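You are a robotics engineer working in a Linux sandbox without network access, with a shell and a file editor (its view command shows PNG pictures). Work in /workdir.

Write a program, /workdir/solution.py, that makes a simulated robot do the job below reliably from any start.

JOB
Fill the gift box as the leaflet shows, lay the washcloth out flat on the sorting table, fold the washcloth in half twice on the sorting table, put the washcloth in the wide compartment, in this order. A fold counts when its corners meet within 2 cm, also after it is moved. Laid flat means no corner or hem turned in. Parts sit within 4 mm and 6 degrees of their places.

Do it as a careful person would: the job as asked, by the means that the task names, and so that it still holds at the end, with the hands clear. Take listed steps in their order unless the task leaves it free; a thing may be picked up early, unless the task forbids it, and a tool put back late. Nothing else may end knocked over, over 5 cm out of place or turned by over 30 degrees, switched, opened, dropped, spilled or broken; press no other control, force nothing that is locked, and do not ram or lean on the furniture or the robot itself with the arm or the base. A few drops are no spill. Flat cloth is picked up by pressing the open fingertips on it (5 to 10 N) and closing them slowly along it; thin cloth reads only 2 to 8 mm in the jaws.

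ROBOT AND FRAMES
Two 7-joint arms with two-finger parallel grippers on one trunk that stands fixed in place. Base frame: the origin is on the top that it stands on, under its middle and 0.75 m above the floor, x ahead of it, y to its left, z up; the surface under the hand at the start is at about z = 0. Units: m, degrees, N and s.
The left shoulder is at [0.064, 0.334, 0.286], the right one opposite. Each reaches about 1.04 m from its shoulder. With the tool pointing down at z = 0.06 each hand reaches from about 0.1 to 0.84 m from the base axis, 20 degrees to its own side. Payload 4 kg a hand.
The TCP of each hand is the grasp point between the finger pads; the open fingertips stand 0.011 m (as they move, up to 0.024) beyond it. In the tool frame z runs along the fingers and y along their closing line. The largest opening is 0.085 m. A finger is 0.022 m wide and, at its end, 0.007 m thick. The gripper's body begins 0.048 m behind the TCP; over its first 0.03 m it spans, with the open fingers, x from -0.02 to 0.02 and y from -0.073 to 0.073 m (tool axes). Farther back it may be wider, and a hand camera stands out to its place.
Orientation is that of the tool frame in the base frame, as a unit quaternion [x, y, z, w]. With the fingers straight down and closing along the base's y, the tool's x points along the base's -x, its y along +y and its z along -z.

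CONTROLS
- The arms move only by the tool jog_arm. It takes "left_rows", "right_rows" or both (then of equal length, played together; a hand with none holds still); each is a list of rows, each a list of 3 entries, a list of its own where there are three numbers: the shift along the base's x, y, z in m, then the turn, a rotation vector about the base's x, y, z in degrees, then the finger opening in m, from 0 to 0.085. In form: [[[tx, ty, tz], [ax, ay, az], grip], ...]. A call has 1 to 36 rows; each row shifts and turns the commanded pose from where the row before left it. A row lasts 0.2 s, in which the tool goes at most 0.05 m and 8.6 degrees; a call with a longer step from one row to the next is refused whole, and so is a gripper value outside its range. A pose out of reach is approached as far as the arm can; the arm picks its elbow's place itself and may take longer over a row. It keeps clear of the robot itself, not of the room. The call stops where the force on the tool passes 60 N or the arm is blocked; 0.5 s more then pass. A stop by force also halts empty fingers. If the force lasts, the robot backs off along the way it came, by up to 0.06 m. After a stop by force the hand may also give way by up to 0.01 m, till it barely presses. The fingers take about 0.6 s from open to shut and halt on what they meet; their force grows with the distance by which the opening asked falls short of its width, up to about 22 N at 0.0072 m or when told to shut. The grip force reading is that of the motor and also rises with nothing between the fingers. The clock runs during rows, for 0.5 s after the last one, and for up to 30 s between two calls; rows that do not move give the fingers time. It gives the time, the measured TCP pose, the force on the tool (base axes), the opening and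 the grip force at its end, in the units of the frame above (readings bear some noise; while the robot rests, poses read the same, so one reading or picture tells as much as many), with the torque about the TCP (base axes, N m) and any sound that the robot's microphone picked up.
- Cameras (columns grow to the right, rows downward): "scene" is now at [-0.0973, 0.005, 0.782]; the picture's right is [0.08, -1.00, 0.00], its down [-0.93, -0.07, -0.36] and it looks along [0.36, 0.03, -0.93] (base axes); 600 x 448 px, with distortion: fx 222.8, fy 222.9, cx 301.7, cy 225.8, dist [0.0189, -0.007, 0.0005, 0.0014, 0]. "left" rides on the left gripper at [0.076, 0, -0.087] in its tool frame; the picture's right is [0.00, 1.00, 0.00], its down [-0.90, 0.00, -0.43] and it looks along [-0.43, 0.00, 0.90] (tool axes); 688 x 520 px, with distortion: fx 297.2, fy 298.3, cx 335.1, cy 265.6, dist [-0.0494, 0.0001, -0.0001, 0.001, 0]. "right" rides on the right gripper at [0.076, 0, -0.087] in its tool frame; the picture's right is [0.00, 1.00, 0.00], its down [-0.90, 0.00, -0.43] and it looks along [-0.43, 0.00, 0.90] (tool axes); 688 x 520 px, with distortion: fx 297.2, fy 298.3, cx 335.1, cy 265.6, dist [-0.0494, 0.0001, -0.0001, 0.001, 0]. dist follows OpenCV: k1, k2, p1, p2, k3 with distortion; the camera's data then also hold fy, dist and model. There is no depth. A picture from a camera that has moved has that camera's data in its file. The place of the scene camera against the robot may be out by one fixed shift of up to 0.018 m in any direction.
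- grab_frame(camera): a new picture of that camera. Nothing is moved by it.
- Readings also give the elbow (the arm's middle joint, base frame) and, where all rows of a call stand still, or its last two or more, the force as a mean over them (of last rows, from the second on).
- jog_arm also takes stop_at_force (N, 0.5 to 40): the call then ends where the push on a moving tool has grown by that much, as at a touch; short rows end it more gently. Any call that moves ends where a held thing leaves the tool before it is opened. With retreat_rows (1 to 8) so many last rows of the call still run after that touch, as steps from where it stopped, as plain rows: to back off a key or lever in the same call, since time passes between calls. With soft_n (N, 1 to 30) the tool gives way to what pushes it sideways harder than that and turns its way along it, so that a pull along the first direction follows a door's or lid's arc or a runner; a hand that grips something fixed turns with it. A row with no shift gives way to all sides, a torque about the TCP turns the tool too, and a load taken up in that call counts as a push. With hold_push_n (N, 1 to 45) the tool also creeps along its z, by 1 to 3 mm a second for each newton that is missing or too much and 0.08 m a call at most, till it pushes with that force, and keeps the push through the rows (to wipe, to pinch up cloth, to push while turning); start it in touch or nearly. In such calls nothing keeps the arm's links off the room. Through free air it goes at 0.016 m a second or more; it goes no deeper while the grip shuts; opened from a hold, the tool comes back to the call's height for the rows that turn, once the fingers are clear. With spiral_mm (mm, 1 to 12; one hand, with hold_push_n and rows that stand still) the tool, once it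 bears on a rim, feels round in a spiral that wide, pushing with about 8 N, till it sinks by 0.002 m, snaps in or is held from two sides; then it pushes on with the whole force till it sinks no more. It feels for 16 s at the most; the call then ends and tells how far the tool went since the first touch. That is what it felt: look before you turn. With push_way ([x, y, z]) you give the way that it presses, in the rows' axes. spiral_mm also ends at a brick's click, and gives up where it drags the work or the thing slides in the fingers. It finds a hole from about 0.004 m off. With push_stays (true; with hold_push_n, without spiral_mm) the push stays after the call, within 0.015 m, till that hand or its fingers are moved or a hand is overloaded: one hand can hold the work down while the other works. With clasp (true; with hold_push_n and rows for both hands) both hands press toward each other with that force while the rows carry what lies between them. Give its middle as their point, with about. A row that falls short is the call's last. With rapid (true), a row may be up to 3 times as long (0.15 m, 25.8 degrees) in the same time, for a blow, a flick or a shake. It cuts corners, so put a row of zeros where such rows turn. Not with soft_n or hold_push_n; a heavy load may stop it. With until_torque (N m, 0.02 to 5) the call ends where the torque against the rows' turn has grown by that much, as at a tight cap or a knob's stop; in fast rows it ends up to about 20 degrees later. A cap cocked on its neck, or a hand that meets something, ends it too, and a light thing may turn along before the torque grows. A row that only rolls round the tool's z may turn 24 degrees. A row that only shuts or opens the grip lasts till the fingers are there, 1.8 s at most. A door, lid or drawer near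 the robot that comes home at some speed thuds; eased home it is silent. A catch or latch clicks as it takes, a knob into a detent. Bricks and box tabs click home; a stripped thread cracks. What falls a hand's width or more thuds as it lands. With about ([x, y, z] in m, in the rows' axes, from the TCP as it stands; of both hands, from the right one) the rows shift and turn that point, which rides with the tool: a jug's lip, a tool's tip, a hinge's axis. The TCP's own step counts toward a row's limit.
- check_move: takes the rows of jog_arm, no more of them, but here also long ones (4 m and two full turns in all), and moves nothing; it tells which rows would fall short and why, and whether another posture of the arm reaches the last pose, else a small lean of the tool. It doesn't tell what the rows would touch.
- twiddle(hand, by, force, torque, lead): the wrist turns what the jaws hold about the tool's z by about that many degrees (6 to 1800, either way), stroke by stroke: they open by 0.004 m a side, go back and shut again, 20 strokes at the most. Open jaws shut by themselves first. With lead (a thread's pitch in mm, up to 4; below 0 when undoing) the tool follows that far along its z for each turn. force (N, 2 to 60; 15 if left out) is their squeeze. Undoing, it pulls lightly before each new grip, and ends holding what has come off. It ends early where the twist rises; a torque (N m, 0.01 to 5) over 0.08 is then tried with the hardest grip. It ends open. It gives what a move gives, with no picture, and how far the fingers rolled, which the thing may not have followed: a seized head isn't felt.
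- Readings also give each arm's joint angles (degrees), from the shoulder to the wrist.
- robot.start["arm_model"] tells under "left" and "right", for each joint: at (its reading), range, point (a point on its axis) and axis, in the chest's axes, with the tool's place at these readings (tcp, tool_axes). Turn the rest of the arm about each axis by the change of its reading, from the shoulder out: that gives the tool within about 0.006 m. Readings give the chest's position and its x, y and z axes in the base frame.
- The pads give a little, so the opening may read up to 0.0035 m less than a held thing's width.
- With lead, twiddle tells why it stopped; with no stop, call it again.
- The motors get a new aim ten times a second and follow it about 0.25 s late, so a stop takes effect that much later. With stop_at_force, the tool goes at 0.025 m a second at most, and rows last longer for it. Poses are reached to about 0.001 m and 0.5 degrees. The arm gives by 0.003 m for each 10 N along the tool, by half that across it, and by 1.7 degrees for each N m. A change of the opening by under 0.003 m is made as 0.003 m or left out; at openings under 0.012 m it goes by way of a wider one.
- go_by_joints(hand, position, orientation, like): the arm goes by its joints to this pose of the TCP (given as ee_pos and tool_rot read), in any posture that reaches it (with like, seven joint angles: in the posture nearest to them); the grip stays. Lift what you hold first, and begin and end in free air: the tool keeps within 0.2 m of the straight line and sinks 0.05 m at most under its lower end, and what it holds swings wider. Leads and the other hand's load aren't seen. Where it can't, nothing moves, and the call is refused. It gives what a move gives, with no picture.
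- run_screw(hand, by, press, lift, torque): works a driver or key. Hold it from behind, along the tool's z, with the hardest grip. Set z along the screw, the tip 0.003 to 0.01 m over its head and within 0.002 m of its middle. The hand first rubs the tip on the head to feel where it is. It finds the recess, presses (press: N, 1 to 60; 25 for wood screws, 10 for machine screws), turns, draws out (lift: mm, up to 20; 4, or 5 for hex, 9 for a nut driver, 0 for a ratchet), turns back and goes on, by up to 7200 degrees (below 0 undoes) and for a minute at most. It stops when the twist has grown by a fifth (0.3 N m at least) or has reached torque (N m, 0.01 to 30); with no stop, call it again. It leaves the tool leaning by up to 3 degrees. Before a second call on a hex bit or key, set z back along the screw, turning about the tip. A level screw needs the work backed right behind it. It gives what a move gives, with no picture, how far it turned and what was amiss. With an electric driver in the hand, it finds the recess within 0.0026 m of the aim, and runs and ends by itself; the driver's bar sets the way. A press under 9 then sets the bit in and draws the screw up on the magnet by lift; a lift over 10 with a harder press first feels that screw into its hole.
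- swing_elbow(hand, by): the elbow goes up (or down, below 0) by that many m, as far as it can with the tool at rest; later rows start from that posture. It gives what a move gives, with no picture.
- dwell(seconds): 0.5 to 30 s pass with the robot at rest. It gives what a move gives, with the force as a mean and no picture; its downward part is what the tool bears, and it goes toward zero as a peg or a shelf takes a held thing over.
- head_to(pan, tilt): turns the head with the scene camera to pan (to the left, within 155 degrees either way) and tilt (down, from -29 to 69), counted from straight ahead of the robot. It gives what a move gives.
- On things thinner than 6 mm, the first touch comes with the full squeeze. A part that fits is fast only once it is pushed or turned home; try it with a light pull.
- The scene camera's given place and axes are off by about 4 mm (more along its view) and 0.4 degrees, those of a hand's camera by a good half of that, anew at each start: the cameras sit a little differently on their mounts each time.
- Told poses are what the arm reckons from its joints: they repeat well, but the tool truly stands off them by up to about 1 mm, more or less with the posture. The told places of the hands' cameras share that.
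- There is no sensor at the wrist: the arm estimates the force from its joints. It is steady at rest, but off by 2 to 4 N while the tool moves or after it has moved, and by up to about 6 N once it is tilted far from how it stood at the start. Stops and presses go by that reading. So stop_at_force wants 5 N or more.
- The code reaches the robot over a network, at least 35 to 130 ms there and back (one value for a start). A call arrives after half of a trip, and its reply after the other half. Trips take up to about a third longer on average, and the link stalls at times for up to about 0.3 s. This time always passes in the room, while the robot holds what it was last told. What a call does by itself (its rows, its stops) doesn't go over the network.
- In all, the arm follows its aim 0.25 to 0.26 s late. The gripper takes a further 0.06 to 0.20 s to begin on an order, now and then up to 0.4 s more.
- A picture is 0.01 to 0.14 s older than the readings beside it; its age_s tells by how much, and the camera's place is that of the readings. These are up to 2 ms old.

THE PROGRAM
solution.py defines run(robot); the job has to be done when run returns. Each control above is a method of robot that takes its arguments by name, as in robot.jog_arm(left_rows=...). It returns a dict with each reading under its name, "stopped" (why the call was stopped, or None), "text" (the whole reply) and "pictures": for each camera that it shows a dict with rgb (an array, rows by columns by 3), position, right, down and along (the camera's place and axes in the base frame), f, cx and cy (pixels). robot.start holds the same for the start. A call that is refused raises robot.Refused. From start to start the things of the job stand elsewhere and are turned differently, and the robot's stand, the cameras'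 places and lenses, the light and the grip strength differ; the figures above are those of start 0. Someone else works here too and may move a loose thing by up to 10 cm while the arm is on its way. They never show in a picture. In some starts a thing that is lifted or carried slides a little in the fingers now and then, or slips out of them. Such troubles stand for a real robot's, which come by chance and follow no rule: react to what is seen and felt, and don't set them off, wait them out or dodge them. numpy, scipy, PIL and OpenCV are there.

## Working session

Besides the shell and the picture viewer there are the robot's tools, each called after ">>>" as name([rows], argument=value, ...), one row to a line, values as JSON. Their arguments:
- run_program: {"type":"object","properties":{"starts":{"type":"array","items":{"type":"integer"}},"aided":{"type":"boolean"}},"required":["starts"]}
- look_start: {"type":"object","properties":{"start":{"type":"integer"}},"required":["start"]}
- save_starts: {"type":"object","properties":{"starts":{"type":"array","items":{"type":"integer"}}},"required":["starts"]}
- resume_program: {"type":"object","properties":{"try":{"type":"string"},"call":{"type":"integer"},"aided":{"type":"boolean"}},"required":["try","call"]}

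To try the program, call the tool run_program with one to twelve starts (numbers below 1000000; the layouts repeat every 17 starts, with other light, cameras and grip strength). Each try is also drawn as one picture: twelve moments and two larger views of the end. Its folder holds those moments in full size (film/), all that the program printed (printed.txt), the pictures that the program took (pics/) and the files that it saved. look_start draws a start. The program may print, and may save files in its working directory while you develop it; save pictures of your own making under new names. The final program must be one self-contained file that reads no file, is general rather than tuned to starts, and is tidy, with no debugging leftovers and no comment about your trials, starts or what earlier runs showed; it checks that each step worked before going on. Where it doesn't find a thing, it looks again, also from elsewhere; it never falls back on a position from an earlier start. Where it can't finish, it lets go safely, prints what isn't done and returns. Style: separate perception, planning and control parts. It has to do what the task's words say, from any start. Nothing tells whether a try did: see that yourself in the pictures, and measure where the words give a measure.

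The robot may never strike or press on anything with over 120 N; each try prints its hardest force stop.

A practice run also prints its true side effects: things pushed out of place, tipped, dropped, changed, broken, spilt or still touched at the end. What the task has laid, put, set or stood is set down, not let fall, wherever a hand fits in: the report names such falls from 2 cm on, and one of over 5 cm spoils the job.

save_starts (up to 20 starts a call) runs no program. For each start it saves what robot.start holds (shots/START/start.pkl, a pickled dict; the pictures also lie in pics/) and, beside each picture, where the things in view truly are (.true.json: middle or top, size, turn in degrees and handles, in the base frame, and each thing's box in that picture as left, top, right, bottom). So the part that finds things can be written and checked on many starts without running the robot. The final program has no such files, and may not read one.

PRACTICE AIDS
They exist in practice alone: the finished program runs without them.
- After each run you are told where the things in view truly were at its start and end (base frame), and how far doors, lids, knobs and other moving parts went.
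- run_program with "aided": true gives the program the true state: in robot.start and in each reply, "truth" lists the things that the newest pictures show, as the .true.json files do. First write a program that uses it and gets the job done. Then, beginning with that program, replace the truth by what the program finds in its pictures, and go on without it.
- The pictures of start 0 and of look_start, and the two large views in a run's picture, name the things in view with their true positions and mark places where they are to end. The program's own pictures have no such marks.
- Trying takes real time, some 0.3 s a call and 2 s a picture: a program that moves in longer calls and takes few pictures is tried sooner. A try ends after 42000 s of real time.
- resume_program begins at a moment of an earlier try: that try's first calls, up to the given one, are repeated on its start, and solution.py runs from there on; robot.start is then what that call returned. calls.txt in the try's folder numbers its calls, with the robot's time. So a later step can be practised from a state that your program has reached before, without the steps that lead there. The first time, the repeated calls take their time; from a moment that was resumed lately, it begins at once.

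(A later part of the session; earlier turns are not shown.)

```bash
cd /workdir; cat src/p_cloth_job.py
```

```text
# ======================================================================================
# The job: the washcloth
# ======================================================================================

class ClothWork(Worker):

    def check_held(self, *hands):
        if not all(map(self.arms.grips_something, hands)):
            raise Failed("the cloth slipped out of the fingers")

    def survey(self, hand, target, height=0.38, z=0.004, yaws=(45, 225, 135, 90, 180, 270)):
        """The cloth's whole outline, looked for at `target` first and then elsewhere."""
        for attempt in range(4):
            pose = plan_view(self.room, hand, at_height(target, 0), height, yaws)
            outline = find_cloth(self.look_from(hand, pose), self.room, z)
            log_outline(self.arms, hand, outline) #DBG
            if outline is not None and (outline.whole or attempt > 1):
                return outline
            if outline is None:
                outline = find_cloth(self.arms.look("scene"), self.room)
            if outline is not None:
                target = outline.centre
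            height, yaws = height + 0.03, yaws[1:] + yaws[:1]
        raise Failed("the washcloth is not in sight")

    def gets_at(self, hand, pinch):
        return self.arms.can_follow({hand: [pinch.pose(pinch.opening, z) for z in (0.1, 0.0)]})

    def pinch(self, hand, pinch, corner=True, z=0.004):
        """Take the rim; a last look from close above corrects the aim at a corner."""
        above = pinch.pose(pinch.opening, pinch.height + 0.053)
        outline = find_cloth(self.look_from(hand, above), self.room, z)
        log_outline(self.arms, hand, outline) #DBG
        if outline is None or min(span(p, pinch.point) for p in outline.points) > 0.02:
            raise Failed("the cloth is no longer where it was seen")
        seen = outline.corner_near(pinch.point, 0.015) if corner else None
        return self.gather(hand, replace(pinch, point=seen.point) if seen else pinch)

    def gather(self, hand, pinch):
        """Press the open fingers on the cloth and close them along it."""
        arms = self.arms
        for slant in (0, 6):
            pinch = replace(pinch, lean=pinch.lean + unit(pinch.inward) * slant)
            arms.go(hand, pinch.pose(pinch.opening, pinch.height))
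            if not arms.probe({hand: pinch.pose(pinch.opening, -0.008)}):
                raise Failed("the fingers did not meet the table")
            z = arms.pose(hand).tip[2] #DBG
            openings = [*np.linspace(pinch.opening, 0.38 * pinch.opening, 4), 0.0, 0.0]
            arms.press(hand, [pinch.pose(opening) for opening in openings], force=8.0)
            print("  pinched", hand, "z %.4f" % z, "op", arms.opening(hand), "gf", arms.reading[hand + "_grip_force"], "lean", np.round(pinch.lean), true_gap(arms.pose(hand).tip)) #DBG
            if arms.grips_something(hand):
                return pinch
            arms.go(hand, arms.pose(hand).raised(0.015))
        raise Failed("the fingers did not catch the cloth")

    def let_go(self, *hands, opening=0.025):
        """Open the hands where they are and lift them off."""
        poses = {hand: self.arms.pose(hand).opened(opening) for hand in hands}
        with suppress(Stopped):
            self.arms.move({hand: [pose, pose, pose.raised(max(0.0, 0.1 - pose.p[2]))]
                            for hand, pose in poses.items()})

    def give_up_hold(self):
        """Lower what the hands still hold onto the table, as far as they can, and let go."""
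        paths = {}
        for hand in filter(self.arms.grips_something, HANDS):
            pose = self.arms.pose(hand)
            tip = self.spread.at(SIDE[hand] * 0.085, 0.03, 0.04)
            low = plan_pose(self.room, hand, tip, pose.yaw, grips=(0.025,))
            if low is not None and pose.p[2] > 0.08:
                low = low.opened(0.0)
                paths[hand] = [low.raised(pose.p[2] - low.p[2]), low]
        with suppress(Stopped):
            if paths:
                self.arms.move(paths, step=0.03)
        for hand in HANDS:
            self.let_go(hand)

    def first_pinch(self, outline, tried):
        """A pinch for the left hand at the most corner-like place of a crumpled cloth."""
        def promise(corner):
            return (min(corner.flaw, 2.5) - 15 * span(corner.point, outline.centre)
                    + 3 * sum(span(corner.point, point) < 0.02 for point in tried))

        places = [(corner.point, corner.inward) for corner in sorted(outline.corners, key=promise)]
        for index in range(0, len(outline.points), 15):
            middle, way = outline.line(index, -0.015, 0.015)
            places.append((middle, bearing(way) + 90))
        for point, inward in places:
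            pinch = plan_pinch(self.room, "left", point, inward, lambda pinch: 0 < pinch.yaw < 200)
            if pinch and self.gets_at("left", pinch):
                tried.append(point)
                return pinch
        raise Failed("the cloth lies where no hand gets at it")

    def outline_at(self, hand, target, height, yaws):
        pose = plan_view(self.room, hand, at_height(target, 0), height, yaws)
        outline = find_cloth(self.look_from(hand, pose), self.room)
        log_outline(self.arms, hand, outline) #DBG
        if outline is None or not outline.corners:
            raise Failed("no corner of the cloth is in sight")
        return outline

    def trail(self, pinch):
        """Hang the cloth from the left hand and draw it out; returns its outline and far end."""
        arms, way = self.arms, self.lane[1]
        self.park("right")
        self.pinch("left", pinch)
        poses = plan_trail(self.room, self.lane)
        start = arms.pose("left")
        lift = start.blend(poses[0], 0.4)
        arms.go("left", start.raised(0.04), lift.raised(0.3 - lift.p[2]), poses[0], step=0.035)
        arms.wait(0.6)
        arms.go("left", *poses[1:], step=0.03)
        self.check_held("left")
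        held = arms.pose("left").tip
        outline = self.outline_at("right", held + unit(way) * 0.28, 0.25, [way + 90, way + 270])
        end = max(outline.corners, key=lambda corner: span(corner.point, held) - 0.01 * corner.flaw)
        print(" trail length %.3f" % span(end.point, held), "held", true_gap(held), "end", true_gap(end.point), "flaw %.1f" % end.flaw) #DBG
        return outline, end

    def take_corner_and_flank(self, pinch):
        """End with a corner in the left hand and the rim near the opposite one in the right.

        What hangs lowest is always a corner, and from a corner the cloth trails longest.
        """
        for attempt in range(5):
            outline, end = self.trail(pinch)
            held = self.arms.pose("left").tip
            if span(end.point, held) > (0.3 if attempt else 0.33):
                for pinch in plan_flank_pinches(self.room, outline, end, held):
                    if self.gets_at("right", pinch):
                        return self.pinch("right", pinch, corner=False)
            self.park("right")
            self.let_go("left")
            pinch = plan_pinch(self.room, "left", end.point, end.inward,
                               lambda pinch: 0 < pinch.yaw < 200)
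            if pinch is None:
                break
        raise Failed("no corner came free")

    def draw_out_hem(self, pinch):
        """Get both ends of a hem into the hands; returns the yaws that may leave it untwisted."""
        arms, spread = self.arms, self.spread
        pinch = self.take_corner_and_flank(pinch)
        paths = plan_drape(self.room, spread, max(pinch.yaw + spread.yaw - self.lane[1], 65))
        self.lift({hand: paths[hand][:2] for hand in HANDS})
        arms.move({hand: paths[hand][2:] for hand in HANDS}, step=0.025)
        self.let_go("right")
        self.check_held("left")
        held = arms.pose("left").tip
        outline = self.outline_at("right", spread.at(0.015, 0.05), 0.22, [spread.yaw + 180])
        for corner in sorted(outline.corners, key=lambda corner: 0.015 * corner.flaw
                             - spread.to_local(corner.point)[1]):
            length = span(corner.point, held)
            print("   apex", ab(corner.point), "len %.3f ang %.0f flaw %.1f" % (length, corner.angle, corner.flaw), true_gap(corner.point)) #DBG
            if corner.flaw < 2 and 0.18 < length < CLOTH_SIDE + 0.01 and spread.to_local(corner.point)[1] > 0:
                plan = plan_hem_pinch(self.room, "right", corner, held, spread)
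                if plan:
                    self.pinch("right", plan[0])
                    return [{"left": spread.yaw + turn, "right": plan[1]} for turn in (0, 180)]
        raise Failed("no side corner landed in the open")

    def take_free_hem(self, outline):
        """Take both ends of a hem that lies open on the leaflet's side, if there is one."""
        for right, left in free_hems(outline):
            if abs(wrap(bearing(right.point - left.point) - self.spread.yaw)) > 50:
                continue
            plans = {"left": plan_hem_pinch(self.room, "left", left, right.point, self.spread),
                     "right": plan_hem_pinch(self.room, "right", right, left.point, self.spread)}
            if all(plans.values()):
                for hand, (pinch, _) in plans.items():
                    self.pinch(hand, pinch)
                squares = {hand: square for hand, (_, square) in plans.items()}
                slack = plan_stretch(self.spread, squares, SLACK_HEM)
                self.lift({hand: [pose] for hand, pose in slack.items()})
                return squares, span(left.point, right.point) - CLOTH_SIDE + HEM_IN_HAND
        return None

    def lift(self, paths):
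        """Raise the cloth in both hands onto `paths` without pulling it taut on the way."""
        ways = {}
        for hand, path in paths.items():
            part_way = self.arms.pose(hand).blend(path[0], 0.3)
            ways[hand] = [part_way.raised(0.15 - part_way.p[2])] + path
        self.arms.carry(ways, step=0.03)
        self.check_held(*HANDS)

    def feel_hem(self, choices):
        """The yaws at which the hem is longest, as a twist shortens it, and its length."""
        arms, felt = self.arms, []

        def slack(squares):
            return {hand: [pose] for hand, pose in plan_stretch(self.spread, squares, SLACK_HEM).items()}

        self.lift(slack(choices[0]))
        for squares in choices:
            arms.move(slack(squares))
            met = arms.probe(plan_stretch(self.spread, squares, HEM_IN_HAND + 0.008), 6.0, step=0.0015)
            self.check_held(*HANDS)
            felt.append((arms.tips_apart() - 0.004 * len(felt), squares))
            print(" felt %.4f" % arms.tips_apart(), squares, met) #DBG
            arms.move(slack(squares))
            if not met:
                break
        length, squares = max(felt, key=lambda pair: pair[0])
        if length < HEM_IN_HAND - 0.03:
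            raise Failed("the hands do not hold the ends of one hem")
        arms.move(slack(squares))
        return squares, length

    def lay_flat(self, squares, length):
        paths = plan_lay(self.room, self.spread, squares, min(length - 0.005, HEM_IN_HAND))
        self.arms.carry({hand: paths[hand][:2] for hand in HANDS}, step=0.025)
        self.arms.wait(0.6)
        self.arms.move({hand: paths[hand][2:] for hand in HANDS}, step=0.022)
        self.check_held(*HANDS)
        self.let_go(*HANDS)

    def make_room(self):
        self.park("right")
        self.find_leaflet()
        poses = plan_nudge(self.room)
        if poses:
            self.travel("left", poses[0])
            self.arms.go("left", poses[1], poses[1].blend(poses[0], 0.4).raised(0.03), step=0.012)
            self.find_leaflet()
        self.lane, self.spread = plan_lane(self.room), plan_spread(self.room)
        self.strip = plan_strip(self.room, self.spread)
        print("lane", ab(self.lane[0]), self.lane[1], "spread", ab(self.spread.origin), self.spread.yaw + 45) #DBG

    def flatten(self):
        """Returns the flat cloth's frame and the pinches at its far corners."""
        tried, relaid, shifted = [], False, False
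        for _ in range(30):
            try:
                self.park("right")
                outline = self.survey("left", self.spread.origin)
                print("survey t", self.arms.reading["t"], "area %.2f" % (outline.area / CLOTH_SIDE ** 2), "flat", flat_corners(outline) is not None, true_cloth()) #DBG
                if self.room.over_box(outline.centre):
                    self.fetch(outline)
                    continue
                flat = flat_corners(outline) is not None
                plan = flat and plan_far_pinches(self.room, outline, self.spread.yaw)
                if plan:
                    return plan
                shifted = flat and not shifted
                if shifted:
                    self.slide(plan_shift(self.room, outline, self.spread))
                    continue
                hem = None if relaid else self.take_free_hem(outline)
                relaid = hem is not None
                self.lay_flat(*(hem or self.feel_hem(self.draw_out_hem(self.first_pinch(outline, tried)))))
            except Failed as trouble:
                print("Flattening starts over:", trouble)
                self.give_up_hold()
        raise Failed("the washcloth did not come to lie flat")

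    def corner_below(self, cameras, expected, within, flaw, z=0.004):
        """The outline and its corner near `expected`, seen by a hand that holds the cloth up."""
        for camera in cameras:
            outline = find_cloth(self.arms.look(camera), self.room, z)
            log_outline(self.arms, camera, outline) #DBG
            corner = outline and outline.corner_near(expected, within, flaw)
            if corner:
                print("   lower", camera, ab(corner.point - expected), true_gap(corner.point)) #DBG
                return outline, corner
        raise Failed("the corner to fold onto is not in sight")

    def approach(self, landings):
        self.arms.move({hand: landing.approach(self.room, hand) for hand, landing in landings.items()},
                       step=0.02)
        self.check_held(*landings)

    def release(self, landings):
        paths = {hand: landing.release(self.room, hand) for hand, landing in landings.items()}
        print("   land", {h: (ab(p[0].tip), np.round(ab(p[0].lean)[:2]).tolist()) for h, p in paths.items()}) #DBG
        self.arms.move({hand: path[:1] for hand, path in paths.items()}, step=0.012)
        with suppress(Stopped):
            self.arms.move({hand: path[1:] for hand, path in paths.items()})

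    def fold_first(self, cloth, plans):
        """Both hands take the far hem, draw the cloth away from the robot and fold it toward it."""
        note_order(cloth) #DBG
        strip = self.strip
        for hand, (pinch, _) in plans.items():
            self.pinch(hand, pinch)
        squares = {hand: square for hand, (_, square) in plans.items()}
        self.arms.move(plan_draw_back(self.room, cloth, strip, squares), step=0.02)
        self.check_held(*HANDS)
        lower = {hand: self.corner_below((hand, OTHER[hand]), strip.at(side * CLOTH_SIDE / 2, 0),
                                         0.06, 2)[1].point for hand, side in SIDE.items()}
        self.approach(first_fold_landings(lower, strip))
        for hand in HANDS:
            with suppress(Failed):
                lower[hand] = self.corner_below((hand,), lower[hand], 0.02, 1)[1].point
        self.release(first_fold_landings(lower, strip))

    def slide(self, poses):
        """Shift the cloth over the table under the left hand's open fingers."""
        self.travel("left", poses[0].raised(0.03))
        if not self.arms.probe({"left": poses[0].raised(-0.005)}):
            raise Failed("the fingers did not meet the table")
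        self.arms.press("left", poses, force=6.0)
        self.let_go("left", opening=poses[0].grip)

    def fold_second(self):
        """The left hand takes the end near the box, draws the cloth on and folds it back."""
        for _ in range(3):
            outline = self.check_fold(self.strip.at(0, 0.065), ONE_FOLD, (0.286, 0.145))
            strip, far = far_end(outline, self.strip.yaw)
            plan = plan_second_fold(self.room, far, strip.yaw)
            if plan:
                break
            self.slide(plan_slide(self.room, strip, far))
        else:
            raise Failed("the cloth stays too near the box")
        self.pinch("left", plan[0], corner=False)
        self.arms.go("left", *plan[1], step=0.02)
        self.check_held("left")
        outline, corner = self.corner_below(("left",), strip.at(-0.036, CLOTH_SIDE / 4), 0.05, 2, ONE_FOLD)
        landings = {"left": second_fold_landing(outline.along(corner, END_FROM_FOLD + 0.0025), strip.yaw)}
        self.approach(landings)
        self.release(landings)

    def check_fold(self, target, z, most):
        """The folded cloth's outline. Corners that miss each other make it longer or wider."""
        self.park("right")
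        outline = self.survey("left", target, 0.26, z)
        _, sides = cloth_frame(outline, self.strip.yaw)
        print("  FOLD rect", np.round(sides, 4), "area %.4f" % outline.area, gaps()) #DBG
        if (sides > most).any() or outline.area < 0.73 * np.prod(most):
            raise Failed("the corners do not meet")
        return outline

    def check_corners(self, hand, outline, yaw, z, most):
        """Look straight down on the pad's corners and on the end of each of its folds."""
        middle, sides = cloth_frame(outline, yaw)
        pad, views = middle.moved((*(-sides / 2), z)), []
        yaws = [yaw + turn for turn in (180, 90, 270)]
        for u, v in ((-0.005, 0.012), (sides[0], 0.03), (0.035, sides[1])):
            views.append(self.look_at(hand, pad.at(u, v), 0.165, yaws))
            yaws = [self.arms.pose(hand).yaw]
        gap = corner_gap(views, pad, sides, self.room.over_box(middle.origin))
        C = pad.to_local(true_corners())[DBG.get("order") or [0, 1, 2, 3]] * 1e3; pickle.dump((pad.origin, pad.yaw, sides, C, hand), open("g%03d.pkl" % DBG["n"], "wb")) #DBG
        print("  GAP", hand, "%.0f true %.0f" % (gap * 1e3, np.linalg.norm((C[:, None] - C)[..., :2], axis=2).max()), (DBG["gap"] * 1e3).round(1), "u", C[:, 0].round(), "v", C[:, 1].round()) #DBG
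        if gap > most:
            raise Failed("the corners do not meet")

    def view_compartment(self):
        box = self.room.box
        yaws = [box.yaw + turn for turn in (90, 180, 270)]
        view = self.look_at("right", box.at(0, WIDE_MIDDLE), 0.25, yaws)
        self.follow_box(view)
        return view

    def pad_in_box(self):
        """The pad's outline in the wide compartment; one that is not square has come apart."""
        box = self.room.box
        outline = find_cloth(self.view_compartment(), self.room, BOX_FLOOR + 0.014)
        log_outline(self.arms, "right", outline) #DBG
        if outline is None or not self.room.over_box(outline.centre):
            raise Failed("the cloth is not in the wide compartment")
        sides = cloth_frame(outline, box.yaw)[1]
        print("  INBOX", gaps(), np.round(self.room.box.to_local(true_corners()).mean(0), 3).tolist(), np.round(corner_stack(outline, self.room.box), 3), np.round(sides, 3), "area %.4f" % outline.area) #DBG
        if sides.min() < 0.122 or sides.max() > 0.163:
            raise Failed("the folds have come apart")
        return outline

    def stow(self, outline):
        arms = self.arms
        self.park("left")
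        self.view_compartment()
        pinch, poses, release = plan_stow(self.room, *cloth_frame(outline, self.strip.yaw + 90))
        self.pinch("right", pinch, corner=False, z=TWO_FOLDS)
        arms.go("right", *poses[:3], step=0.02)
        self.check_held("right")
        arms.go("right", *poses[3:-4], step=0.02)
        arms.go("right", *poses[-4:], step=0.012)
        self.check_held("right")
        arms.go("right", *release)

    def tuck(self):
        """The walls bring the corners together again that have drawn apart on the way."""
        stack = corner_stack(self.pad_in_box(), self.room.box)
        (above, down, home, off), pat = plan_tuck(self.room, stack)
        self.travel("right", above)
        self.arms.go("right", down, step=0.012)
        self.arms.go("right", home, home, step=0.006)
        self.arms.go("right", off, step=0.012)
        self.arms.go("right", pat[0], *pat, step=0.012)

    def fetch(self, outline):
        """Take a cloth that has not come to lie as it should out of the box again."""
        pinch, poses = plan_fetch(self.room, outline.centre, self.spread)
        self.park("left")
        self.travel("right", pinch.pose(pinch.opening, 0.1))
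        self.gather("right", pinch)
        self.arms.go("right", *poses, step=0.03)
        self.let_go("right")

    def pack(self):
        """The first rounds keep a reserve for what the pictures cannot tell of the corners' gap."""
        self.make_room()
        for gap in (0.0175, 0.018, 0.019, 0.02, 0.02, 0.02, 0.02, 0.02):
            cloth, plans = self.flatten()
            try:
                self.fold_first(cloth, plans)
                self.fold_second()
                outline = self.check_fold(self.strip.at(0.035, 0.065), TWO_FOLDS, (0.15, 0.145))
                self.check_corners("left", outline, self.strip.yaw, TWO_FOLDS, gap + 0.001)
                self.stow(outline)
                self.tuck()
                return self.check_corners("right", self.pad_in_box(), self.room.box.yaw - 90,
                                          BOX_FLOOR + TWO_FOLDS - 0.002, gap)
            except Failed as trouble:
                print("Folding starts over:", trouble)
                self.give_up_hold()
        raise Failed("the washcloth is not folded and packed")
```

```bash
cd /workdir; cat tmp/w152.py; echo ------; cat tmp/g152.py; echo -----; python3 tmp/w152.py; python3 tmp/g152.py; ls tmp | wc -l; ls tmp/g1* tmp/w1*
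```

```text
exec(open('/workdir/dev/data.py').read())
exec(open('tmp/g152.py').read().split('S=.5')[0])
import json
def pic(f):
    p=json.load(open(f[:-4]+'.json')); p['rgb']=cv2.imread(f)[:,:,::-1].copy(); return p
ims=[]
for s in C:
    fs=sorted(glob.glob('runs/152_start%d/pics/*right.png'%s),key=lambda f:int(os.path.basename(f).split('_')[0]))
    box=Frame(np.array([0.292,-0.455,0] if s==240 else [0.328,-0.419,0]),-45)
    fit=fit_box([View(pic(f)) for f in fs[1:5]],box,mount_free=True)
    V=[View(pic(f)).remounted(fit.mount) for f in fs[-5:]]
    room=Room(); room.box=fit_box(V[1:2],fit.frame).frame
    o0=find_cloth(V[0],room,BOX_FLOOR+0.014); s0=cloth_frame(o0,room.box.yaw-90)[1]
    outline=find_cloth(V[1],room,BOX_FLOOR+0.014)
    middle,sides=cloth_frame(outline,room.box.yaw-90); pad=middle.moved((*(-sides/2),BOX_FLOOR+TWO_FOLDS-0.002))
    gap=corner_gap(V[2:],pad,sides,True); c=np.array(C[s]); c=pad.to_local(c[np.argsort(c[:,2])])*1e3
    builtins.print(s,'%.1f'%(gap*1e3),(DBG['gap']*1e3).round(1).tolist(),'true u',c[:,0].round().tolist(),'v',c[:,1].round().tolist(),'sides',(s0*1e3).round().tolist(),(sides*1e3).round().tolist(), 'stack',(corner_stack(o0,room.box)*1e3).round().tolist())
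    if s in (236,244,239,243):
        col=[]
        for v in (V[0],V[3]):
            g=Grid(room.box,(-0.095,0.095),(-0.04,0.15),0.00055); im=v.sample(v.rgb,g.points(0.026))[::-1,:,::-1]; col.append(cv2.convertScaleAbs(im,alpha=140/np.median(im.max(2))))
        ims.append(np.vstack(col))
cv2.imwrite('tmp/a.png',np.hstack(ims))
------
import numpy as np
C={235:[[0.367, -0.264, 0.021], [0.354, -0.276, 0.036], [0.358, -0.273, 0.013], [0.368, -0.269, 0.016]],
236:[[0.362, -0.27, 0.039], [0.349, -0.281, 0.012], [0.369, -0.269, 0.016], [0.368, -0.267, 0.027]],
237:[[0.366, -0.266, 0.018], [0.366, -0.27, 0.013], [0.358, -0.273, 0.041], [0.368, -0.265, 0.025]],
238:[[0.376, -0.274, 0.019], [0.366, -0.267, 0.017], [0.358, -0.273, 0.027], [0.362, -0.269, 0.013]],
239:[[0.354, -0.277, 0.013], [0.358, -0.273, 0.03], [0.367, -0.266, 0.021], [0.363, -0.271, 0.015]],
240:[[0.321, -0.309, 0.028], [0.328, -0.305, 0.012], [0.329, -0.303, 0.017], [0.332, -0.301, 0.023]],
243:[[0.368, -0.267, 0.018], [0.365, -0.266, 0.013], [0.357, -0.274, 0.033], [0.367, -0.264, 0.024]],
244:[[0.367, -0.267, 0.035], [0.353, -0.278, 0.013], [0.37, -0.268, 0.013], [0.371, -0.268, 0.018]],
245:[[0.363, -0.267, 0.023], [0.351, -0.279, 0.018], [0.359, -0.272, 0.013], [0.36, -0.27, 0.033]],
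246:[[0.356, -0.275, 0.029], [0.363, -0.271, 0.013], [0.363, -0.269, 0.018], [0.369, -0.268, 0.021]]}
S=.5**.5
for k,c in C.items():
    c=np.array(c); c=c[np.argsort(c[:,2])]; ab=np.c_[S*(c[:,0]-c[:,1]),S*(c[:,0]+c[:,1]),c[:,2]]*1e3
    print(k,'xy %.1f 3d %.1f'%(np.linalg.norm((c[:,None]-c[None])[...,:2],axis=2).max()*1e3,np.linalg.norm(c[:,None]-c[None],axis=2).max()*1e3),(ab-[ab[:,0].min(),ab[:,1].max(),0]).round().astype(int).tolist())
-----
235 17.0 [1.0, 18.0, 8.1, 144.0, 14.0, 137.1] true u [14.0, 4.0, 1.0, 19.0] v [18.0, 23.0, 19.0, 17.0] sides [145.0, 138.0] [143.0, 141.0] stack [-67.0, 123.0]
236 14.1 [5.5, 11.2, 19.6, 146.4, 9.5, 135.8] true u [28.0, 6.0, 5.0, 11.0] v [10.0, 17.0, 15.0, 12.0] sides [144.0, 143.0] [145.0, 140.0] stack [-56.0, 117.0]
237 16.5 [4.5, 18.0, 11.7, 145.9, 12.0, 145.6] true u [11.0, 8.0, 6.0, 18.0] v [18.0, 16.0, 16.0, 14.0] sides [144.0, 143.0] [145.0, 146.0] stack [-54.0, 120.0]
238 14.1 [-0.0, 12.5, 6.0, 140.2, 8.5, 139.9] true u [7.0, 3.0, 1.0, 13.0] v [12.0, 13.0, 25.0, 11.0] sides [142.0, 140.0] [140.0, 140.0] stack [-66.0, 126.0]
239 10.8 [1.2, 12.0, 9.9, 141.9, 13.2, 138.6] true u [18.0, 7.0, 1.0, 12.0] v [14.0, 17.0, 17.0, 15.0] sides [144.0, 140.0] [142.0, 143.0] stack [-59.0, 122.0]
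240 15.3 [3.0, 17.0, 8.3, 143.7, 6.0, 137.1] true u [9.0, 7.0, 4.0, 17.0] v [10.0, 9.0, 10.0, 8.0] sides [144.0, 138.0] [143.0, 136.0] stack [-52.0, 124.0]
243 15.7 [6.0, 21.5, 9.9, 146.7, 10.0, 138.3] true u [10.0, 8.0, 7.0, 21.0] v [11.0, 14.0, 11.0, 11.0] sides [144.0, 139.0] [146.0, 137.0] stack [-55.0, 130.0]
244 15.2 [3.7, 7.5, 18.7, 144.1, 9.5, 138.0] true u [25.0, 6.0, 5.0, 7.0] v [9.0, 15.0, 15.0, 12.0] sides [145.0, 144.0] [143.0, 143.0] stack [-57.0, 121.0]
245 4.9 [3.2, 7.5, 2.7, 136.1, 17.5, 144.3] true u [11.0, 22.0, 5.0, 9.0] v [20.0, 18.0, 20.0, 20.0] sides [142.0, 141.0] [136.0, 146.0] stack [-63.0, 108.0]
246 16.7 [1.5, 17.0, 3.8, 141.4, 4.5, 135.7] true u [11.0, 10.0, 5.0, 19.0] v [6.0, 5.0, 8.0, 5.0] sides [145.0, 138.0] [143.0, 135.0] stack [-55.0, 132.0]
235 xy 17.7 3d 25.4 [[1, -13, 13], [5, -3, 16], [1, 0, 21], [0, -18, 36]]
236 xy 23.6 3d 31.9 [[0, -23, 12], [6, -1, 16], [4, 0, 27], [1, -6, 39]]
237 xy 12.8 3d 29.3 [[4, -5, 13], [1, -2, 18], [1, 0, 25], [0, -13, 41]]
238 xy 18.0 3d 19.7 [[0, -6, 13], [1, -2, 17], [13, 0, 19], [0, -12, 27]]
239 xy 17.0 3d 18.8 [[0, -17, 13], [2, -6, 15], [1, 0, 21], [0, -11, 30]]
240 xy 13.6 3d 17.9 [[2, -6, 12], [1, -4, 17], [2, 0, 23], [0, -13, 28]]
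243 xy 14.1 3d 23.0 [[0, -3, 13], [3, -1, 18], [0, 0, 24], [0, -14, 33]]
244 xy 20.6 3d 28.3 [[0, -20, 13], [5, -1, 13], [6, 0, 18], [2, -2, 35]]
245 xy 17.0 3d 20.1 [[1, -6, 13], [0, -17, 18], [0, 0, 23], [0, -4, 33]]
246 xy 14.8 3d 17.9 [[2, -6, 13], [1, -5, 18], [4, 0, 21], [0, -14, 29]]
128
tmp/g152.py
tmp/w152.py
```

```bash
cd /workdir; grep -h "GAP" runs/14[0-6]/log.txt runs/13[5-9]/log.txt 2>/dev/null | tail -80; ls runs/152 runs/152/* | head -40
```

```text
ls: cannot access 'runs/152': No such file or directory
ls: cannot access 'runs/152/*': No such file or directory
```

```bash
cd /workdir; ls runs | tail -90 | tr '\n' ' '; echo; grep -l "GAP" runs/*/log.txt runs/*/printed.txt 2>/dev/null | tail -60 | tr '\n' ' '; echo; for f in $(grep -l "GAP" runs/1[3-5]*/log.txt); do echo $f; grep "GAP" $f; done | tail -120
```

```text
136_start189 136_start190 136_start191 136_start192 136_start193 136_start194 136_start195 136_start196 136_start197 136_start198 136_start199 136_start200 137_start190 138_start170 139_start152 140_start152 141_start170 142_start194 143_start189 143_start190 143_start201 143_start202 143_start203 143_start204 143_start205 143_start206 143_start207 143_start208 143_start209 143_start210 145_start207 146_start189 146_start190 146_start204 147_start211 147_start212 147_start213 147_start214 147_start215 147_start216 147_start217 147_start218 147_start219 147_start220 147_start221 147_start222 148_start223 148_start224 148_start225 148_start226 148_start227 148_start228 148_start229 148_start230 148_start231 148_start232 148_start233 148_start234 149_start225 150_start225 150_start226 150_start227 150_start228 151_start225 151_start226 151_start227 151_start228 152_start235 152_start236 152_start237 152_start238 152_start239 152_start240 152_start241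 152_start242 152_start243 152_start244 152_start245 152_start246 153_start242 154_start242 155_start242 156_start242 157_start242 158_start156 158_start235 158_start236 158_start240 158_start241 158_start242 
runs/125_start170/log.txt runs/125_start178/log.txt runs/125_start179/log.txt runs/125_start180/log.txt runs/125_start181/log.txt runs/125_start182/log.txt runs/125_start183/log.txt runs/125_start184/log.txt runs/125_start185/log.txt runs/125_start186/log.txt runs/125_start187/log.txt runs/125_start188/log.txt runs/136_start191/log.txt runs/136_start192/log.txt runs/136_start193/log.txt runs/136_start194/log.txt runs/136_start195/log.txt runs/136_start196/log.txt runs/136_start197/log.txt runs/136_start198/log.txt runs/136_start199/log.txt runs/136_start200/log.txt runs/143_start190/log.txt runs/143_start201/log.txt runs/143_start202/log.txt runs/143_start203/log.txt runs/143_start204/log.txt runs/143_start205/log.txt runs/143_start206/log.txt runs/143_start208/log.txt runs/143_start209/log.txt runs/143_start210/log.txt 
runs/136_start191/log.txt
[93]   GAP left 14 true 17 [  2.   15.   13.6 145.3  -0.5 135.6] u [17. 12.  4. 16.] v [15.  2.  4.  9.]
[100]   GAP right 15 true 15 [  1.2   9.5  16.3 143.9  10.  140.8] u [18.  7.  3. 10.] v [16. 13. 12. 16.]
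runs/136_start192/log.txt
[110]   GAP left 15 true 18 [  0.5  13.   14.4 144.7  -3.5 132.4] u [20. 14.  2. 15.] v [ 5. -1.  3. -0.]
[117]   GAP right 12 true 17 [ -0.5  11.5   9.8 141.6   9.  137.8] u [17. 14. -0. 11.] v [11. 11. 12. 11.]
runs/136_start193/log.txt
[117]   GAP left 28 true 14 [ -0.5  -0.5  27.  144.2  -1.5 134.4] u [12.  5.  1. 15.] v [6. 5. 0. 4.]
[162]   GAP left 16 true 14 [ -0.   13.5  11.  143.3  -1.  136.4] u [12.  7.  1. 15.] v [5. 3. 1. 3.]
[169]   GAP right 15 true 18 [  5.5  20.5   9.8 146.2  13.5 143.7] u [14. 11.  7. 25.] v [17. 16. 16. 14.]
runs/136_start194/log.txt
[81]   GAP left 15 true 13 [ -4.    9.5   3.8 137.6   1.  137.9] u [ 6.  3. -1. 12.] v [6. 6. 1. 2.]
[88]   GAP right 15 true 16 [  3.   18.   15.8 147.9   8.  138.3] u [20. 13.  4. 19.] v [10. 12. 12. 10.]
runs/136_start195/log.txt
[85]   GAP left 13 true 12 [ -0.   11.5  11.2 142.3  -0.5 136.1] u [ 7.  2. -0. 12.] v [2. 8. 3. 1.]
[92]   GAP right 15 true 13 [  3.   13.5  17.5 146.5   9.  141. ] u [14.  5.  4. 13.] v [12. 21. 15. 12.]
runs/136_start196/log.txt
[91]   GAP left 16 true 16 [ -1.   11.    3.2 138.1   1.5 141.4] u [ 5.  2.  3. 13.] v [10. 13.  0.  1.]
[98]   GAP right 15 true 22 [  2.   16.    4.2 141.1   5.5 141.2] u [ 6.  4.  6. 16.] v [11. 26.  7.  7.]
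runs/136_start197/log.txt
[96]   GAP left 15 true 15 [ -1.   12.5   9.9 142.2  -2.5 133. ] u [10.  7. -1. 14.] v [ 5. -1.  2.  3.]
[103]   GAP right 17 true 17 [  2.   18.5   6.8 143.7   6.5 140.9] u [11. 15.  4. 19.] v [ 9.  7. 17. 12.]
runs/136_start198/log.txt
[81]   GAP left 14 true 14 [  1.5  13.5   9.8 142.7  -1.  135.4] u [14.  8.  4. 15.] v [11.  2.  1.  3.]
[88]   GAP right 12 true 9 [  4.   15.5  13.5 145.5  12.  142.4] u [12.  7.  5. 14.] v [15. 16. 15. 14.]
runs/136_start199/log.txt
[79]   GAP left 15 true 12 [ -2.   11.5   8.  140.7  -1.5 134.9] u [11.  7.  2. 13.] v [ 6.  2. -1.  2.]
[86]   GAP right 16 true 16 [  2.   18.   11.2 145.6   7.5 138.6] u [10.  6.  3. 19.] v [ 9. 14.  9.  8.]
runs/136_start200/log.txt
[89]   GAP left 12 true 11 [  1.7  11.    8.3 140.7  -1.  136.8] u [15.  8.  5. 10.] v [6. 7. 1. 6.]
[96]   GAP right 11 true 16 [  2.5   7.   13.7 141.4  14.  138.2] u [22. 12.  8.  5.] v [15. 23. 16. 17.]
runs/143_start190/log.txt
[106]   GAP left 14 true 14 [ -0.5   8.5  13.2 141.9  -0.  134.4] u [11.  4.  3.  9.] v [ 5.  3.  1. 13.]
[113]   GAP right 11 true 12 [  3.5  14.   11.1 143.5   5.  134.7] u [15.  6.  5. 15.] v [ 5.  8.  5. 13.]
runs/143_start201/log.txt
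[97]   GAP left 17 true 15 [ -1.   13.   13.2 144.1  -3.5 135.4] u [16. 10.  3. 16.] v [ 2. 11. -2.  0.]
[104]   GAP right 20 true 27 [  1.5   9.   18.9 145.    8.  142.2] u [23.  5.  2.  9.] v [ 9. 29. 14. 10.]
[127]   GAP left 16 true 16 [ -1.   12.    4.4 139.2  -3.  135.5] u [11. 11.  1. 15.] v [ 4.  2.  6. -1.]
[134]   GAP right 14 true 15 [ -1.   12.5   5.4 140.   13.  139.2] u [11. 14. -0. 14.] v [15. 15. 18. 14.]
runs/143_start202/log.txt
[78]   GAP left 19 true 19 [  2.   13.   19.7 147.4  -3.5 133.3] u [25. 17.  6. 15.] v [4. 1. 0. 6.]
[126]   GAP left 20 true 25 [  2.   20.5  13.6 148.   -3.  134.4] u [18. 11.  7. 21.] v [ 2.  4. -1. 20.]
[183]   GAP left 15 true 17 [  1.7  13.   16.4 145.7  -2.5 132.6] u [23. 19.  7. 13.] v [ 7. -0.  2.  4.]
[190]   GAP right 17 true 14 [  2.   12.   16.8 145.4  10.  143.1] u [17. 14.  4. 11.] v [15. 14. 13. 17.]
runs/143_start203/log.txt
[82]   GAP left 18 true 20 [  1.   12.5  17.5 146.   -0.  135.9] u [21. 13.  3. 13.] v [10.  4.  2. 12.]
[89]   GAP right 15 true 9 [  3.5  11.5  17.1 145.3   9.  140.6] u [13.  6.  6. 12.] v [13. 16. 12. 19.]
runs/143_start204/log.txt
[101]   GAP left 16 true 14 [ -1.5  12.    9.1 141.5   1.5 139. ] u [ 6.  0. -0. 14.] v [11.  6.  2.  2.]
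[108]   GAP right 17 true 18 [  3.5  15.5  20.2 148.8   8.5 133.8] u [22. 10.  4. 15.] v [10. 15. 12. 10.]
runs/143_start205/log.txt
[105]   GAP left 18 true 19 [ -4.5  10.5   7.1 139.8  -2.5 136.4] u [ 2.  1. -2. 14.] v [17. -2.  2.  6.]
[112]   GAP right 15 true 15 [  2.5  16.5  10.3 144.4   7.7 137.8] u [10.  6.  7. 18.] v [11.  9.  9. 16.]
runs/143_start206/log.txt
[78]   GAP left 16 true 11 [ -1.5  10.   12.3 142.1  -0.  136.9] u [14.  8.  3. 13.] v [4. 7. 2. 4.]
[85]   GAP right 14 true 10 [  2.5  13.5  14.  144.8   8.5 140.4] u [12.  4.  3. 13.] v [14. 16. 11. 10.]
runs/143_start208/log.txt
[99]   GAP left 22 true 14 [ -2.   -1.5  19.5 140.    1.7 138.3] u [ 3.  1.  1. 14.] v [6. 9. 5. 3.]
[169]   GAP left 25 true 14 [ -3.   -3.   21.1 140.1   0.5 137.6] u [10.  6. -1. 12.] v [ 4. 13.  7.  3.]
[198]   GAP left 15 true 14 [ -1.5  12.    9.3 141.7  -1.  134.5] u [ 7.  2.  1. 12.] v [ 9.  5.  1. 10.]
[205]   GAP right 16 true 13 [  0.5  16.   14.9 146.5  12.  137.8] u [14.  7.  5. 17.] v [14. 14. 14. 13.]
runs/143_start209/log.txt
[90]   GAP left 13 true 11 [ -1.5  11.5   7.6 140.5   1.  134. ] u [ 6.  0.  0. 11.] v [4. 1. 1. 1.]
[97]   GAP right 6 true 4 [  8.5  13.    7.  141.   12.  136.8] u [11. 11.  9. 13.] v [14. 15. 14. 13.]
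runs/143_start210/log.txt
[104]   GAP left 17 true 18 [ -2.5  13.5   0.3 137.9   1.5 136. ] u [ 1.  3. -2. 16.] v [5. 2. 5. 1.]
[111]   GAP right 16 true 17 [  1.5  17.5   2.4 140.9  10.5 134.8] u [ 6. 15.  3. 20.] v [13. 12. 13. 12.]
```

```bash
cd /workdir; cat src/y_debug.py; for f in runs/143_start20[3-9]/log.txt runs/136_start19[5-9]/log.txt; do echo $f; grep -E "FOLD|INBOX" $f | tail -4 | cut -c1-230; done
```

```text
import pickle, os
DBG = dict(n=0, truth={}, verbose=False)
S2 = math.sqrt(.5)
import builtins
def print(*a):
    if os.path.exists('/workdir/src') and os.getcwd() == '/workdir': return builtins.print(*a)
    with open('log.txt', 'a') as f: builtins.print('[%d]' % DBG['n'], *a, file=f)
def ab(p): return np.round([S2 * (p[0] - p[1]), S2 * (p[0] + p[1]), p[2]], 3).tolist()
def P(a, b, z=0.0): return np.array([S2 * (a + b), S2 * (b - a), z])
def note_truth(reading):
    seen = {}
    for t in reading.get('truth') or []: seen.setdefault(t['name'], []).append(t)
    DBG['truth'].update(seen)
def log_picture(arms, camera, reply):
    DBG['n'] += 1; note_truth(reply); DBG['pic'] = reply['pictures'][camera]
    p = dict(reply['pictures'][camera]); rgb = p.pop('rgb')
    cv2.imwrite('v%03d.png' % DBG['n'], rgb[:, :, ::-1])
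    pickle.dump(dict(p, truth=reply.get('truth'), camera=camera, mount=arms.mount[camera], cast=arms.cast[camera], t=arms.reading['t']), open('v%03d.pkl' % DBG['n'], 'wb'))
def log_jog(arms, steps, trouble):
    if DBG['verbose'] or (trouble and 'force on' not in trouble and 'grown' not in trouble):
        for h in steps:
            q = arms.pose(h)
            print('   jog', h, 't', arms.reading['t'], ab(q.p), 'goal', ab(steps[h][-1].p), 'yaw %.0f/%.0f' % (q.yaw, steps[h][-1].yaw), 'F', arms.force(h), 'op', arms.opening(h), (trouble or '')[:110])
        if trouble and 'short' in trouble: print('    ', [l[:250] for l in arms.reading['text'].split('\n') if 'reach' in l])
def true_corners():
    t = DBG['truth'].get('washcloth')
    return np.array(t[0]['own_corners']) if t else None
def true_gap(p):
    C = true_corners()
    if C is None: return ''
    d = np.linalg.norm((C - p)[:, :2], axis=1); return 'c%d:%.0fmm' % (d.argmin(), d.min() * 1000)
def true_cloth():
    t = DBG['truth'].get('washcloth')
    return ('open %.2f top %.3f' % (t[0]['lies_open'], t[0]['top_z']), [ab(c) for c in t[0]['own_corners']]) if t else ''
def fold_report():
    t = DBG['truth']['washcloth'][0]; C = np.array([ab(c) for c in t['own_corners']])
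    D = np.linalg.norm(C[:, None] - C[None], axis=2); H = np.linalg.norm((C[:, None] - C[None])[..., :2], axis=2); near = D < 0.1
    return 'gap3d %.3f xy %.3f top %.3f' % (D[near].max(), H[near].max(), t['top_z']), C.tolist()
def gaps():
    r, C = fold_report(); C = np.array(C); C = C[np.argsort(C[:, 2])]
    if np.ptp(C[:, 0]) > 0.15 and (C[:, 0] < C[:, 0].mean()).sum() == 2:
        W, E = C[C[:, 0] < C[:, 0].mean()], C[C[:, 0] > C[:, 0].mean()]
        return r + ' W %s E %s' % tuple((np.r_[X[1, :2] - X[0, :2], X[1, 2]] * 1000).round().astype(int).tolist() for X in (W, E))
    C = np.array(fold_report()[1]); k = DBG.get('order') or [0, 1, 2, 3]
    return r + ' ' + str(((C[k] - [*C[k[0], :2], 0]) * 1000).round().astype(int).tolist())
def note_order(cloth):
    L = cloth.to_local(true_corners()); DBG['order'] = [int(np.argmax(L[:, :2] @ d)) for d in ((-1, -1), (-1, 1), (1, 1), (1, -1))]
def log_outline(arms, hand, outline):
    v = View(DBG['pic']); im = cv2.convertScaleAbs(v.rgb[:, :, ::-1].copy(), alpha=1.3)
    if outline is not None:
        for c in outline.corners:
            q = tuple(v.project(c.point).astype(int).tolist()); cv2.circle(im, q, 6, (0, 255, 255), 1); cv2.putText(im, '%.0f' % c.angle, (q[0] + 6, q[1]), 0, 0.45, (0, 255, 255), 1)
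    if true_corners() is not None:
        for c in true_corners(): cv2.circle(im, tuple(v.project(c).astype(int).tolist()), 2, (0, 255, 0), -1)
    cv2.imwrite('o%03d.jpg' % DBG['n'], im)
def true_leaflet(room):
    L = DBG['truth']['gift leaflet'][0]; room.leaflet = Frame(at_height(L['centre'], 0) - unit(L['yaw'] + 90) * 0.0965, L['yaw'])
def true_room(robot):
    room = Room(); note_truth(robot.start); T = DBG['truth']
    if 'gift box' not in T: T['gift box'] = [dict(centre=[0.327, -0.419, 0], yaw=-45)]
    L = T['gift leaflet'][0]; room.leaflet = Frame(at_height(L['centre'], 0) - unit(L['yaw'] + 90) * 0.0965, L['yaw'])
    B = T['gift box'][0]; room.box = Frame(at_height(B['centre'], 0), B['yaw'])
    return room


def true_part(part, frame):
    ts = DBG['truth'].get(part.name)
    if not ts: return ''
    c = frame.at(0, 0, -part.height / 2); t = min(ts, key=lambda t: math.dist(t['centre'], c)); d = (np.array(t['centre']) - c) * 1e3
    return '%s y%.1f t%s/%.1f@%.0f' % (np.round([S2 * (d[0] - d[1]), S2 * (d[0] + d[1]), d[2]], 1).tolist(), 0 if part.colour else wrap(t['yaw'] - frame.yaw, 180), t.get('tilt'), frame.tilt, bearing(frame.lean) + 45)
def true_in_hand(part, grasp, frame, arms):
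    now = arms.pose('right'); nom = grasp.pose(frame); R = now.rot @ nom.rot.T
    up = R @ frame.axes[2]
    f = Frame(now.p + R @ (frame.origin - nom.p), bearing(R @ frame.axes[0]), unit(bearing(up)) * math.degrees(math.acos(min(1, up[2]))))
    pickle.dump((part.name, part.length, part.colour, f.origin, f.yaw, f.lean, grasp.along), open('h%03d.pkl' % DBG['n'], 'wb'))
    return true_part(part, f) + ' op %.4f' % arms.opening('right')


runs/143_start203/log.txt
[76]   FOLD rect [0.2781 0.1359] area 0.0362 gap3d 0.025 xy 0.020 top 0.021 W [-6, -5, 17] E [-17, -10, 19]
[79]   FOLD rect [0.143  0.1349] area 0.0182 gap3d 0.027 xy 0.019 top 0.034 [[0, 0, 3], [-8, -6, 9], [-18, -7, 10], [-8, 2, 29]]
[85]   INBOX gap3d 0.027 xy 0.018 top 0.045 [[0, 0, 13], [0, 8, 19], [-8, 10, 22], [7, 0, 39]] [-0.063, 0.118, 0.023] [-0.064  0.121] [0.138 0.146] area 0.0189
[86]   INBOX gap3d 0.029 xy 0.009 top 0.043 [[0, 0, 13], [2, 6, 18], [-3, 6, 22], [5, 2, 42]] [-0.08, 0.13, 0.024] [-0.081  0.134] [0.14  0.144] area 0.0184
runs/143_start204/log.txt
[95]   FOLD rect [0.2783 0.1349] area 0.0354 gap3d 0.015 xy 0.009 top 0.020 W [-5, -5, 13] E [-9, -2, 15]
[98]   FOLD rect [0.138 0.135] area 0.0178 gap3d 0.028 xy 0.015 top 0.039 [[0, 0, 4], [-5, -5, 10], [-5, -9, 15], [10, -8, 29]]
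[104]   INBOX gap3d 0.022 xy 0.018 top 0.047 [[0, 0, 17], [15, 9, 18], [10, 15, 23], [7, 1, 37]] [-0.057, 0.118, 0.024] [-0.055  0.126] [0.138 0.149] area 0.0192
[105]   INBOX gap3d 0.022 xy 0.018 top 0.046 [[0, 0, 13], [5, 12, 16], [2, 18, 21], [0, 7, 34]] [-0.081, 0.128, 0.021] [-0.081  0.133] [0.137 0.148] area 0.0188
runs/143_start205/log.txt
[99]   FOLD rect [0.2745 0.138 ] area 0.0353 gap3d 0.027 xy 0.018 top 0.025 W [0, -18, 19] E [-16, -3, 25]
[102]   FOLD rect [0.1373 0.1334] area 0.0174 gap3d 0.031 xy 0.019 top 0.037 [[0, 0, 3], [0, -19, 8], [-4, -16, 12], [12, -11, 29]]
[108]   INBOX gap3d 0.026 xy 0.017 top 0.048 [[0, 0, 14], [-4, 6, 20], [-8, 5, 25], [2, -9, 38]] [-0.064, 0.122, 0.024] [-0.064  0.128] [0.137 0.145] area 0.0186
[109]   INBOX gap3d 0.029 xy 0.014 top 0.047 [[0, 0, 13], [-2, 4, 19], [-2, 3, 24], [5, -8, 40]] [-0.081, 0.129, 0.024] [-0.083  0.135] [0.139 0.142] area 0.0184
runs/143_start206/log.txt
[72]   FOLD rect [0.2768 0.1347] area 0.0356 gap3d 0.023 xy 0.016 top 0.019 W [-6, 4, 14] E [-16, -2, 19]
[75]   FOLD rect [0.1426 0.1329] area 0.0177 gap3d 0.027 xy 0.011 top 0.036 [[0, 0, 3], [-6, 4, 8], [-11, -1, 8], [-1, 0, 30]]
[81]   INBOX gap3d 0.027 xy 0.014 top 0.051 [[0, 0, 13], [0, 8, 18], [-7, 10, 19], [-9, -3, 38]] [-0.042, 0.126, 0.022] [-0.044  0.131] [0.14  0.147] area 0.0191
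[82]   INBOX gap3d 0.020 xy 0.011 top 0.047 [[0, 0, 13], [1, 9, 16], [-4, 9, 21], [-4, -1, 32]] [-0.08, 0.132, 0.02] [-0.081  0.133] [0.138 0.144] area 0.0185
runs/143_start207/log.txt
runs/143_start208/log.txt
[192]   FOLD rect [0.2756 0.1369] area 0.0362 gap3d 0.019 xy 0.018 top 0.022 W [1, 1, 22] E [-14, -12, 5]
[195]   FOLD rect [0.1412 0.1335] area 0.0179 gap3d 0.025 xy 0.015 top 0.045 [[0, 0, 3], [-5, -3, 17], [-7, -8, 26], [4, 2, 28]]
[201]   INBOX gap3d 0.025 xy 0.019 top 0.052 [[0, 0, 13], [2, 8, 25], [-1, 11, 34], [9, -5, 36]] [-0.068, 0.117, 0.027] [-0.067  0.126] [0.138 0.15 ] area 0.0191
[202]   INBOX gap3d 0.023 xy 0.013 top 0.048 [[0, 0, 13], [0, 7, 24], [0, 10, 31], [0, -3, 36]] [-0.082, 0.125, 0.026] [-0.081  0.134] [0.137 0.146] area 0.0185
runs/143_start209/log.txt
[84]   FOLD rect [0.2758 0.1337] area 0.0351 gap3d 0.014 xy 0.013 top 0.025 W [-5, -2, 15] E [-12, -5, 15]
[87]   FOLD rect [0.138 0.131] area 0.0173 gap3d 0.021 xy 0.010 top 0.041 [[0, 0, 3], [-5, -4, 9], [-5, -4, 17], [5, -2, 23]]
[93]   INBOX gap3d 0.022 xy 0.009 top 0.049 [[0, 0, 13], [6, -6, 20], [5, -2, 27], [5, -8, 33]] [-0.059, 0.119, 0.023] [-0.054  0.119] [0.141 0.14 ] area 0.0182
[94]   INBOX gap3d 0.018 xy 0.005 top 0.049 [[0, 0, 13], [2, 0, 19], [1, 3, 26], [-1, -2, 31]] [-0.083, 0.134, 0.022] [-0.079  0.135] [0.138 0.142] area 0.0178
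runs/136_start195/log.txt
[79]   FOLD rect [0.2762 0.1333] area 0.0351 gap3d 0.018 xy 0.012 top 0.023 W [-3, 6, 16] E [-12, -1, 16]
[82]   FOLD rect [0.1383 0.1331] area 0.0178 gap3d 0.023 xy 0.012 top 0.038 [[0, 0, 3], [-5, 5, 10], [-7, 0, 17], [5, -1, 25]]
[88]   INBOX gap3d 0.022 xy 0.016 top 0.049 [[0, 0, 13], [9, 12, 19], [2, 12, 26], [-1, -1, 34]] [-0.044, 0.127, 0.023] [-0.043  0.131] [0.14  0.146] area 0.0194
[89]   INBOX gap3d 0.017 xy 0.013 top 0.048 [[0, 0, 13], [9, 9, 18], [3, 9, 27], [0, 1, 29]] [-0.08, 0.131, 0.022] [-0.084  0.134] [0.14  0.147] area 0.0190
runs/136_start196/log.txt
[85]   FOLD rect [0.2745 0.1342] area 0.0352 gap3d 0.022 xy 0.013 top 0.021 W [-4, 4, 11] E [-13, 0, 21]
[88]   FOLD rect [0.1391 0.1364] area 0.0180 gap3d 0.026 xy 0.016 top 0.036 [[0, 0, 3], [-3, 3, 8], [-2, -10, 12], [8, -9, 26]]
[94]   INBOX gap3d 0.031 xy 0.028 top 0.046 [[0, 0, 13], [10, 8, 20], [-12, 2, 16], [-12, -9, 33]] [-0.058, 0.128, 0.02] [-0.064  0.131] [0.145 0.141] area 0.0189
[95]   INBOX gap3d 0.025 xy 0.022 top 0.044 [[0, 0, 13], [15, 2, 19], [-4, 1, 20], [-4, -9, 30]] [-0.077, 0.133, 0.02] [-0.08   0.134] [0.141 0.14 ] area 0.0182
runs/136_start197/log.txt
[90]   FOLD rect [0.2739 0.135 ] area 0.0354 gap3d 0.016 xy 0.010 top 0.023 W [-2, -4, 18] E [-9, -4, 8]
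[93]   FOLD rect [0.1407 0.1335] area 0.0176 gap3d 0.025 xy 0.015 top 0.041 [[0, 0, 3], [-4, -5, 13], [-11, -1, 19], [4, -2, 28]]
[99]   INBOX gap3d 0.028 xy 0.023 top 0.048 [[0, 0, 13], [-2, -7, 26], [11, 9, 27], [5, -13, 37]] [-0.059, 0.124, 0.026] [-0.059  0.133] [0.144 0.145] area 0.0189
[100]   INBOX gap3d 0.027 xy 0.016 top 0.047 [[0, 0, 13], [-2, -4, 21], [8, 7, 26], [3, -8, 39]] [-0.08, 0.128, 0.025] [-0.083  0.134] [0.145 0.142] area 0.0190
runs/136_start198/log.txt
[75]   FOLD rect [0.2759 0.1358] area 0.0357 gap3d 0.021 xy 0.012 top 0.020 W [-5, -8, 13] E [-12, -2, 20]
[78]   FOLD rect [0.1407 0.1344] area 0.0180 gap3d 0.027 xy 0.013 top 0.038 [[0, 0, 3], [-4, -9, 6], [-9, -10, 10], [3, -8, 29]]
[84]   INBOX gap3d 0.025 xy 0.013 top 0.047 [[0, 0, 13], [-1, 7, 18], [-6, 9, 21], [-3, -4, 38]] [-0.058, 0.116, 0.023] [-0.057  0.12 ] [0.14  0.145] area 0.0190
[85]   INBOX gap3d 0.018 xy 0.009 top 0.045 [[0, 0, 13], [1, 5, 17], [-1, 7, 22], [-2, -2, 31]] [-0.082, 0.128, 0.021] [-0.081  0.134] [0.142 0.145] area 0.0188
runs/136_start199/log.txt
[73]   FOLD rect [0.2765 0.1351] area 0.0357 gap3d 0.014 xy 0.013 top 0.023 W [-5, -2, 14] E [-12, -5, 9]
[76]   FOLD rect [0.1412 0.1314] area 0.0176 gap3d 0.022 xy 0.012 top 0.041 [[0, 0, 3], [-5, -3, 11], [-10, -6, 18], [2, -4, 25]]
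[82]   INBOX gap3d 0.023 xy 0.017 top 0.051 [[0, 0, 13], [6, 4, 21], [1, 9, 28], [-3, -8, 34]] [-0.049, 0.124, 0.024] [-0.049  0.127] [0.136 0.147] area 0.0187
[83]   INBOX gap3d 0.021 xy 0.016 top 0.048 [[0, 0, 13], [4, 4, 19], [-1, 8, 26], [-2, -8, 32]] [-0.081, 0.131, 0.022] [-0.081  0.134] [0.137 0.145] area 0.0186
```

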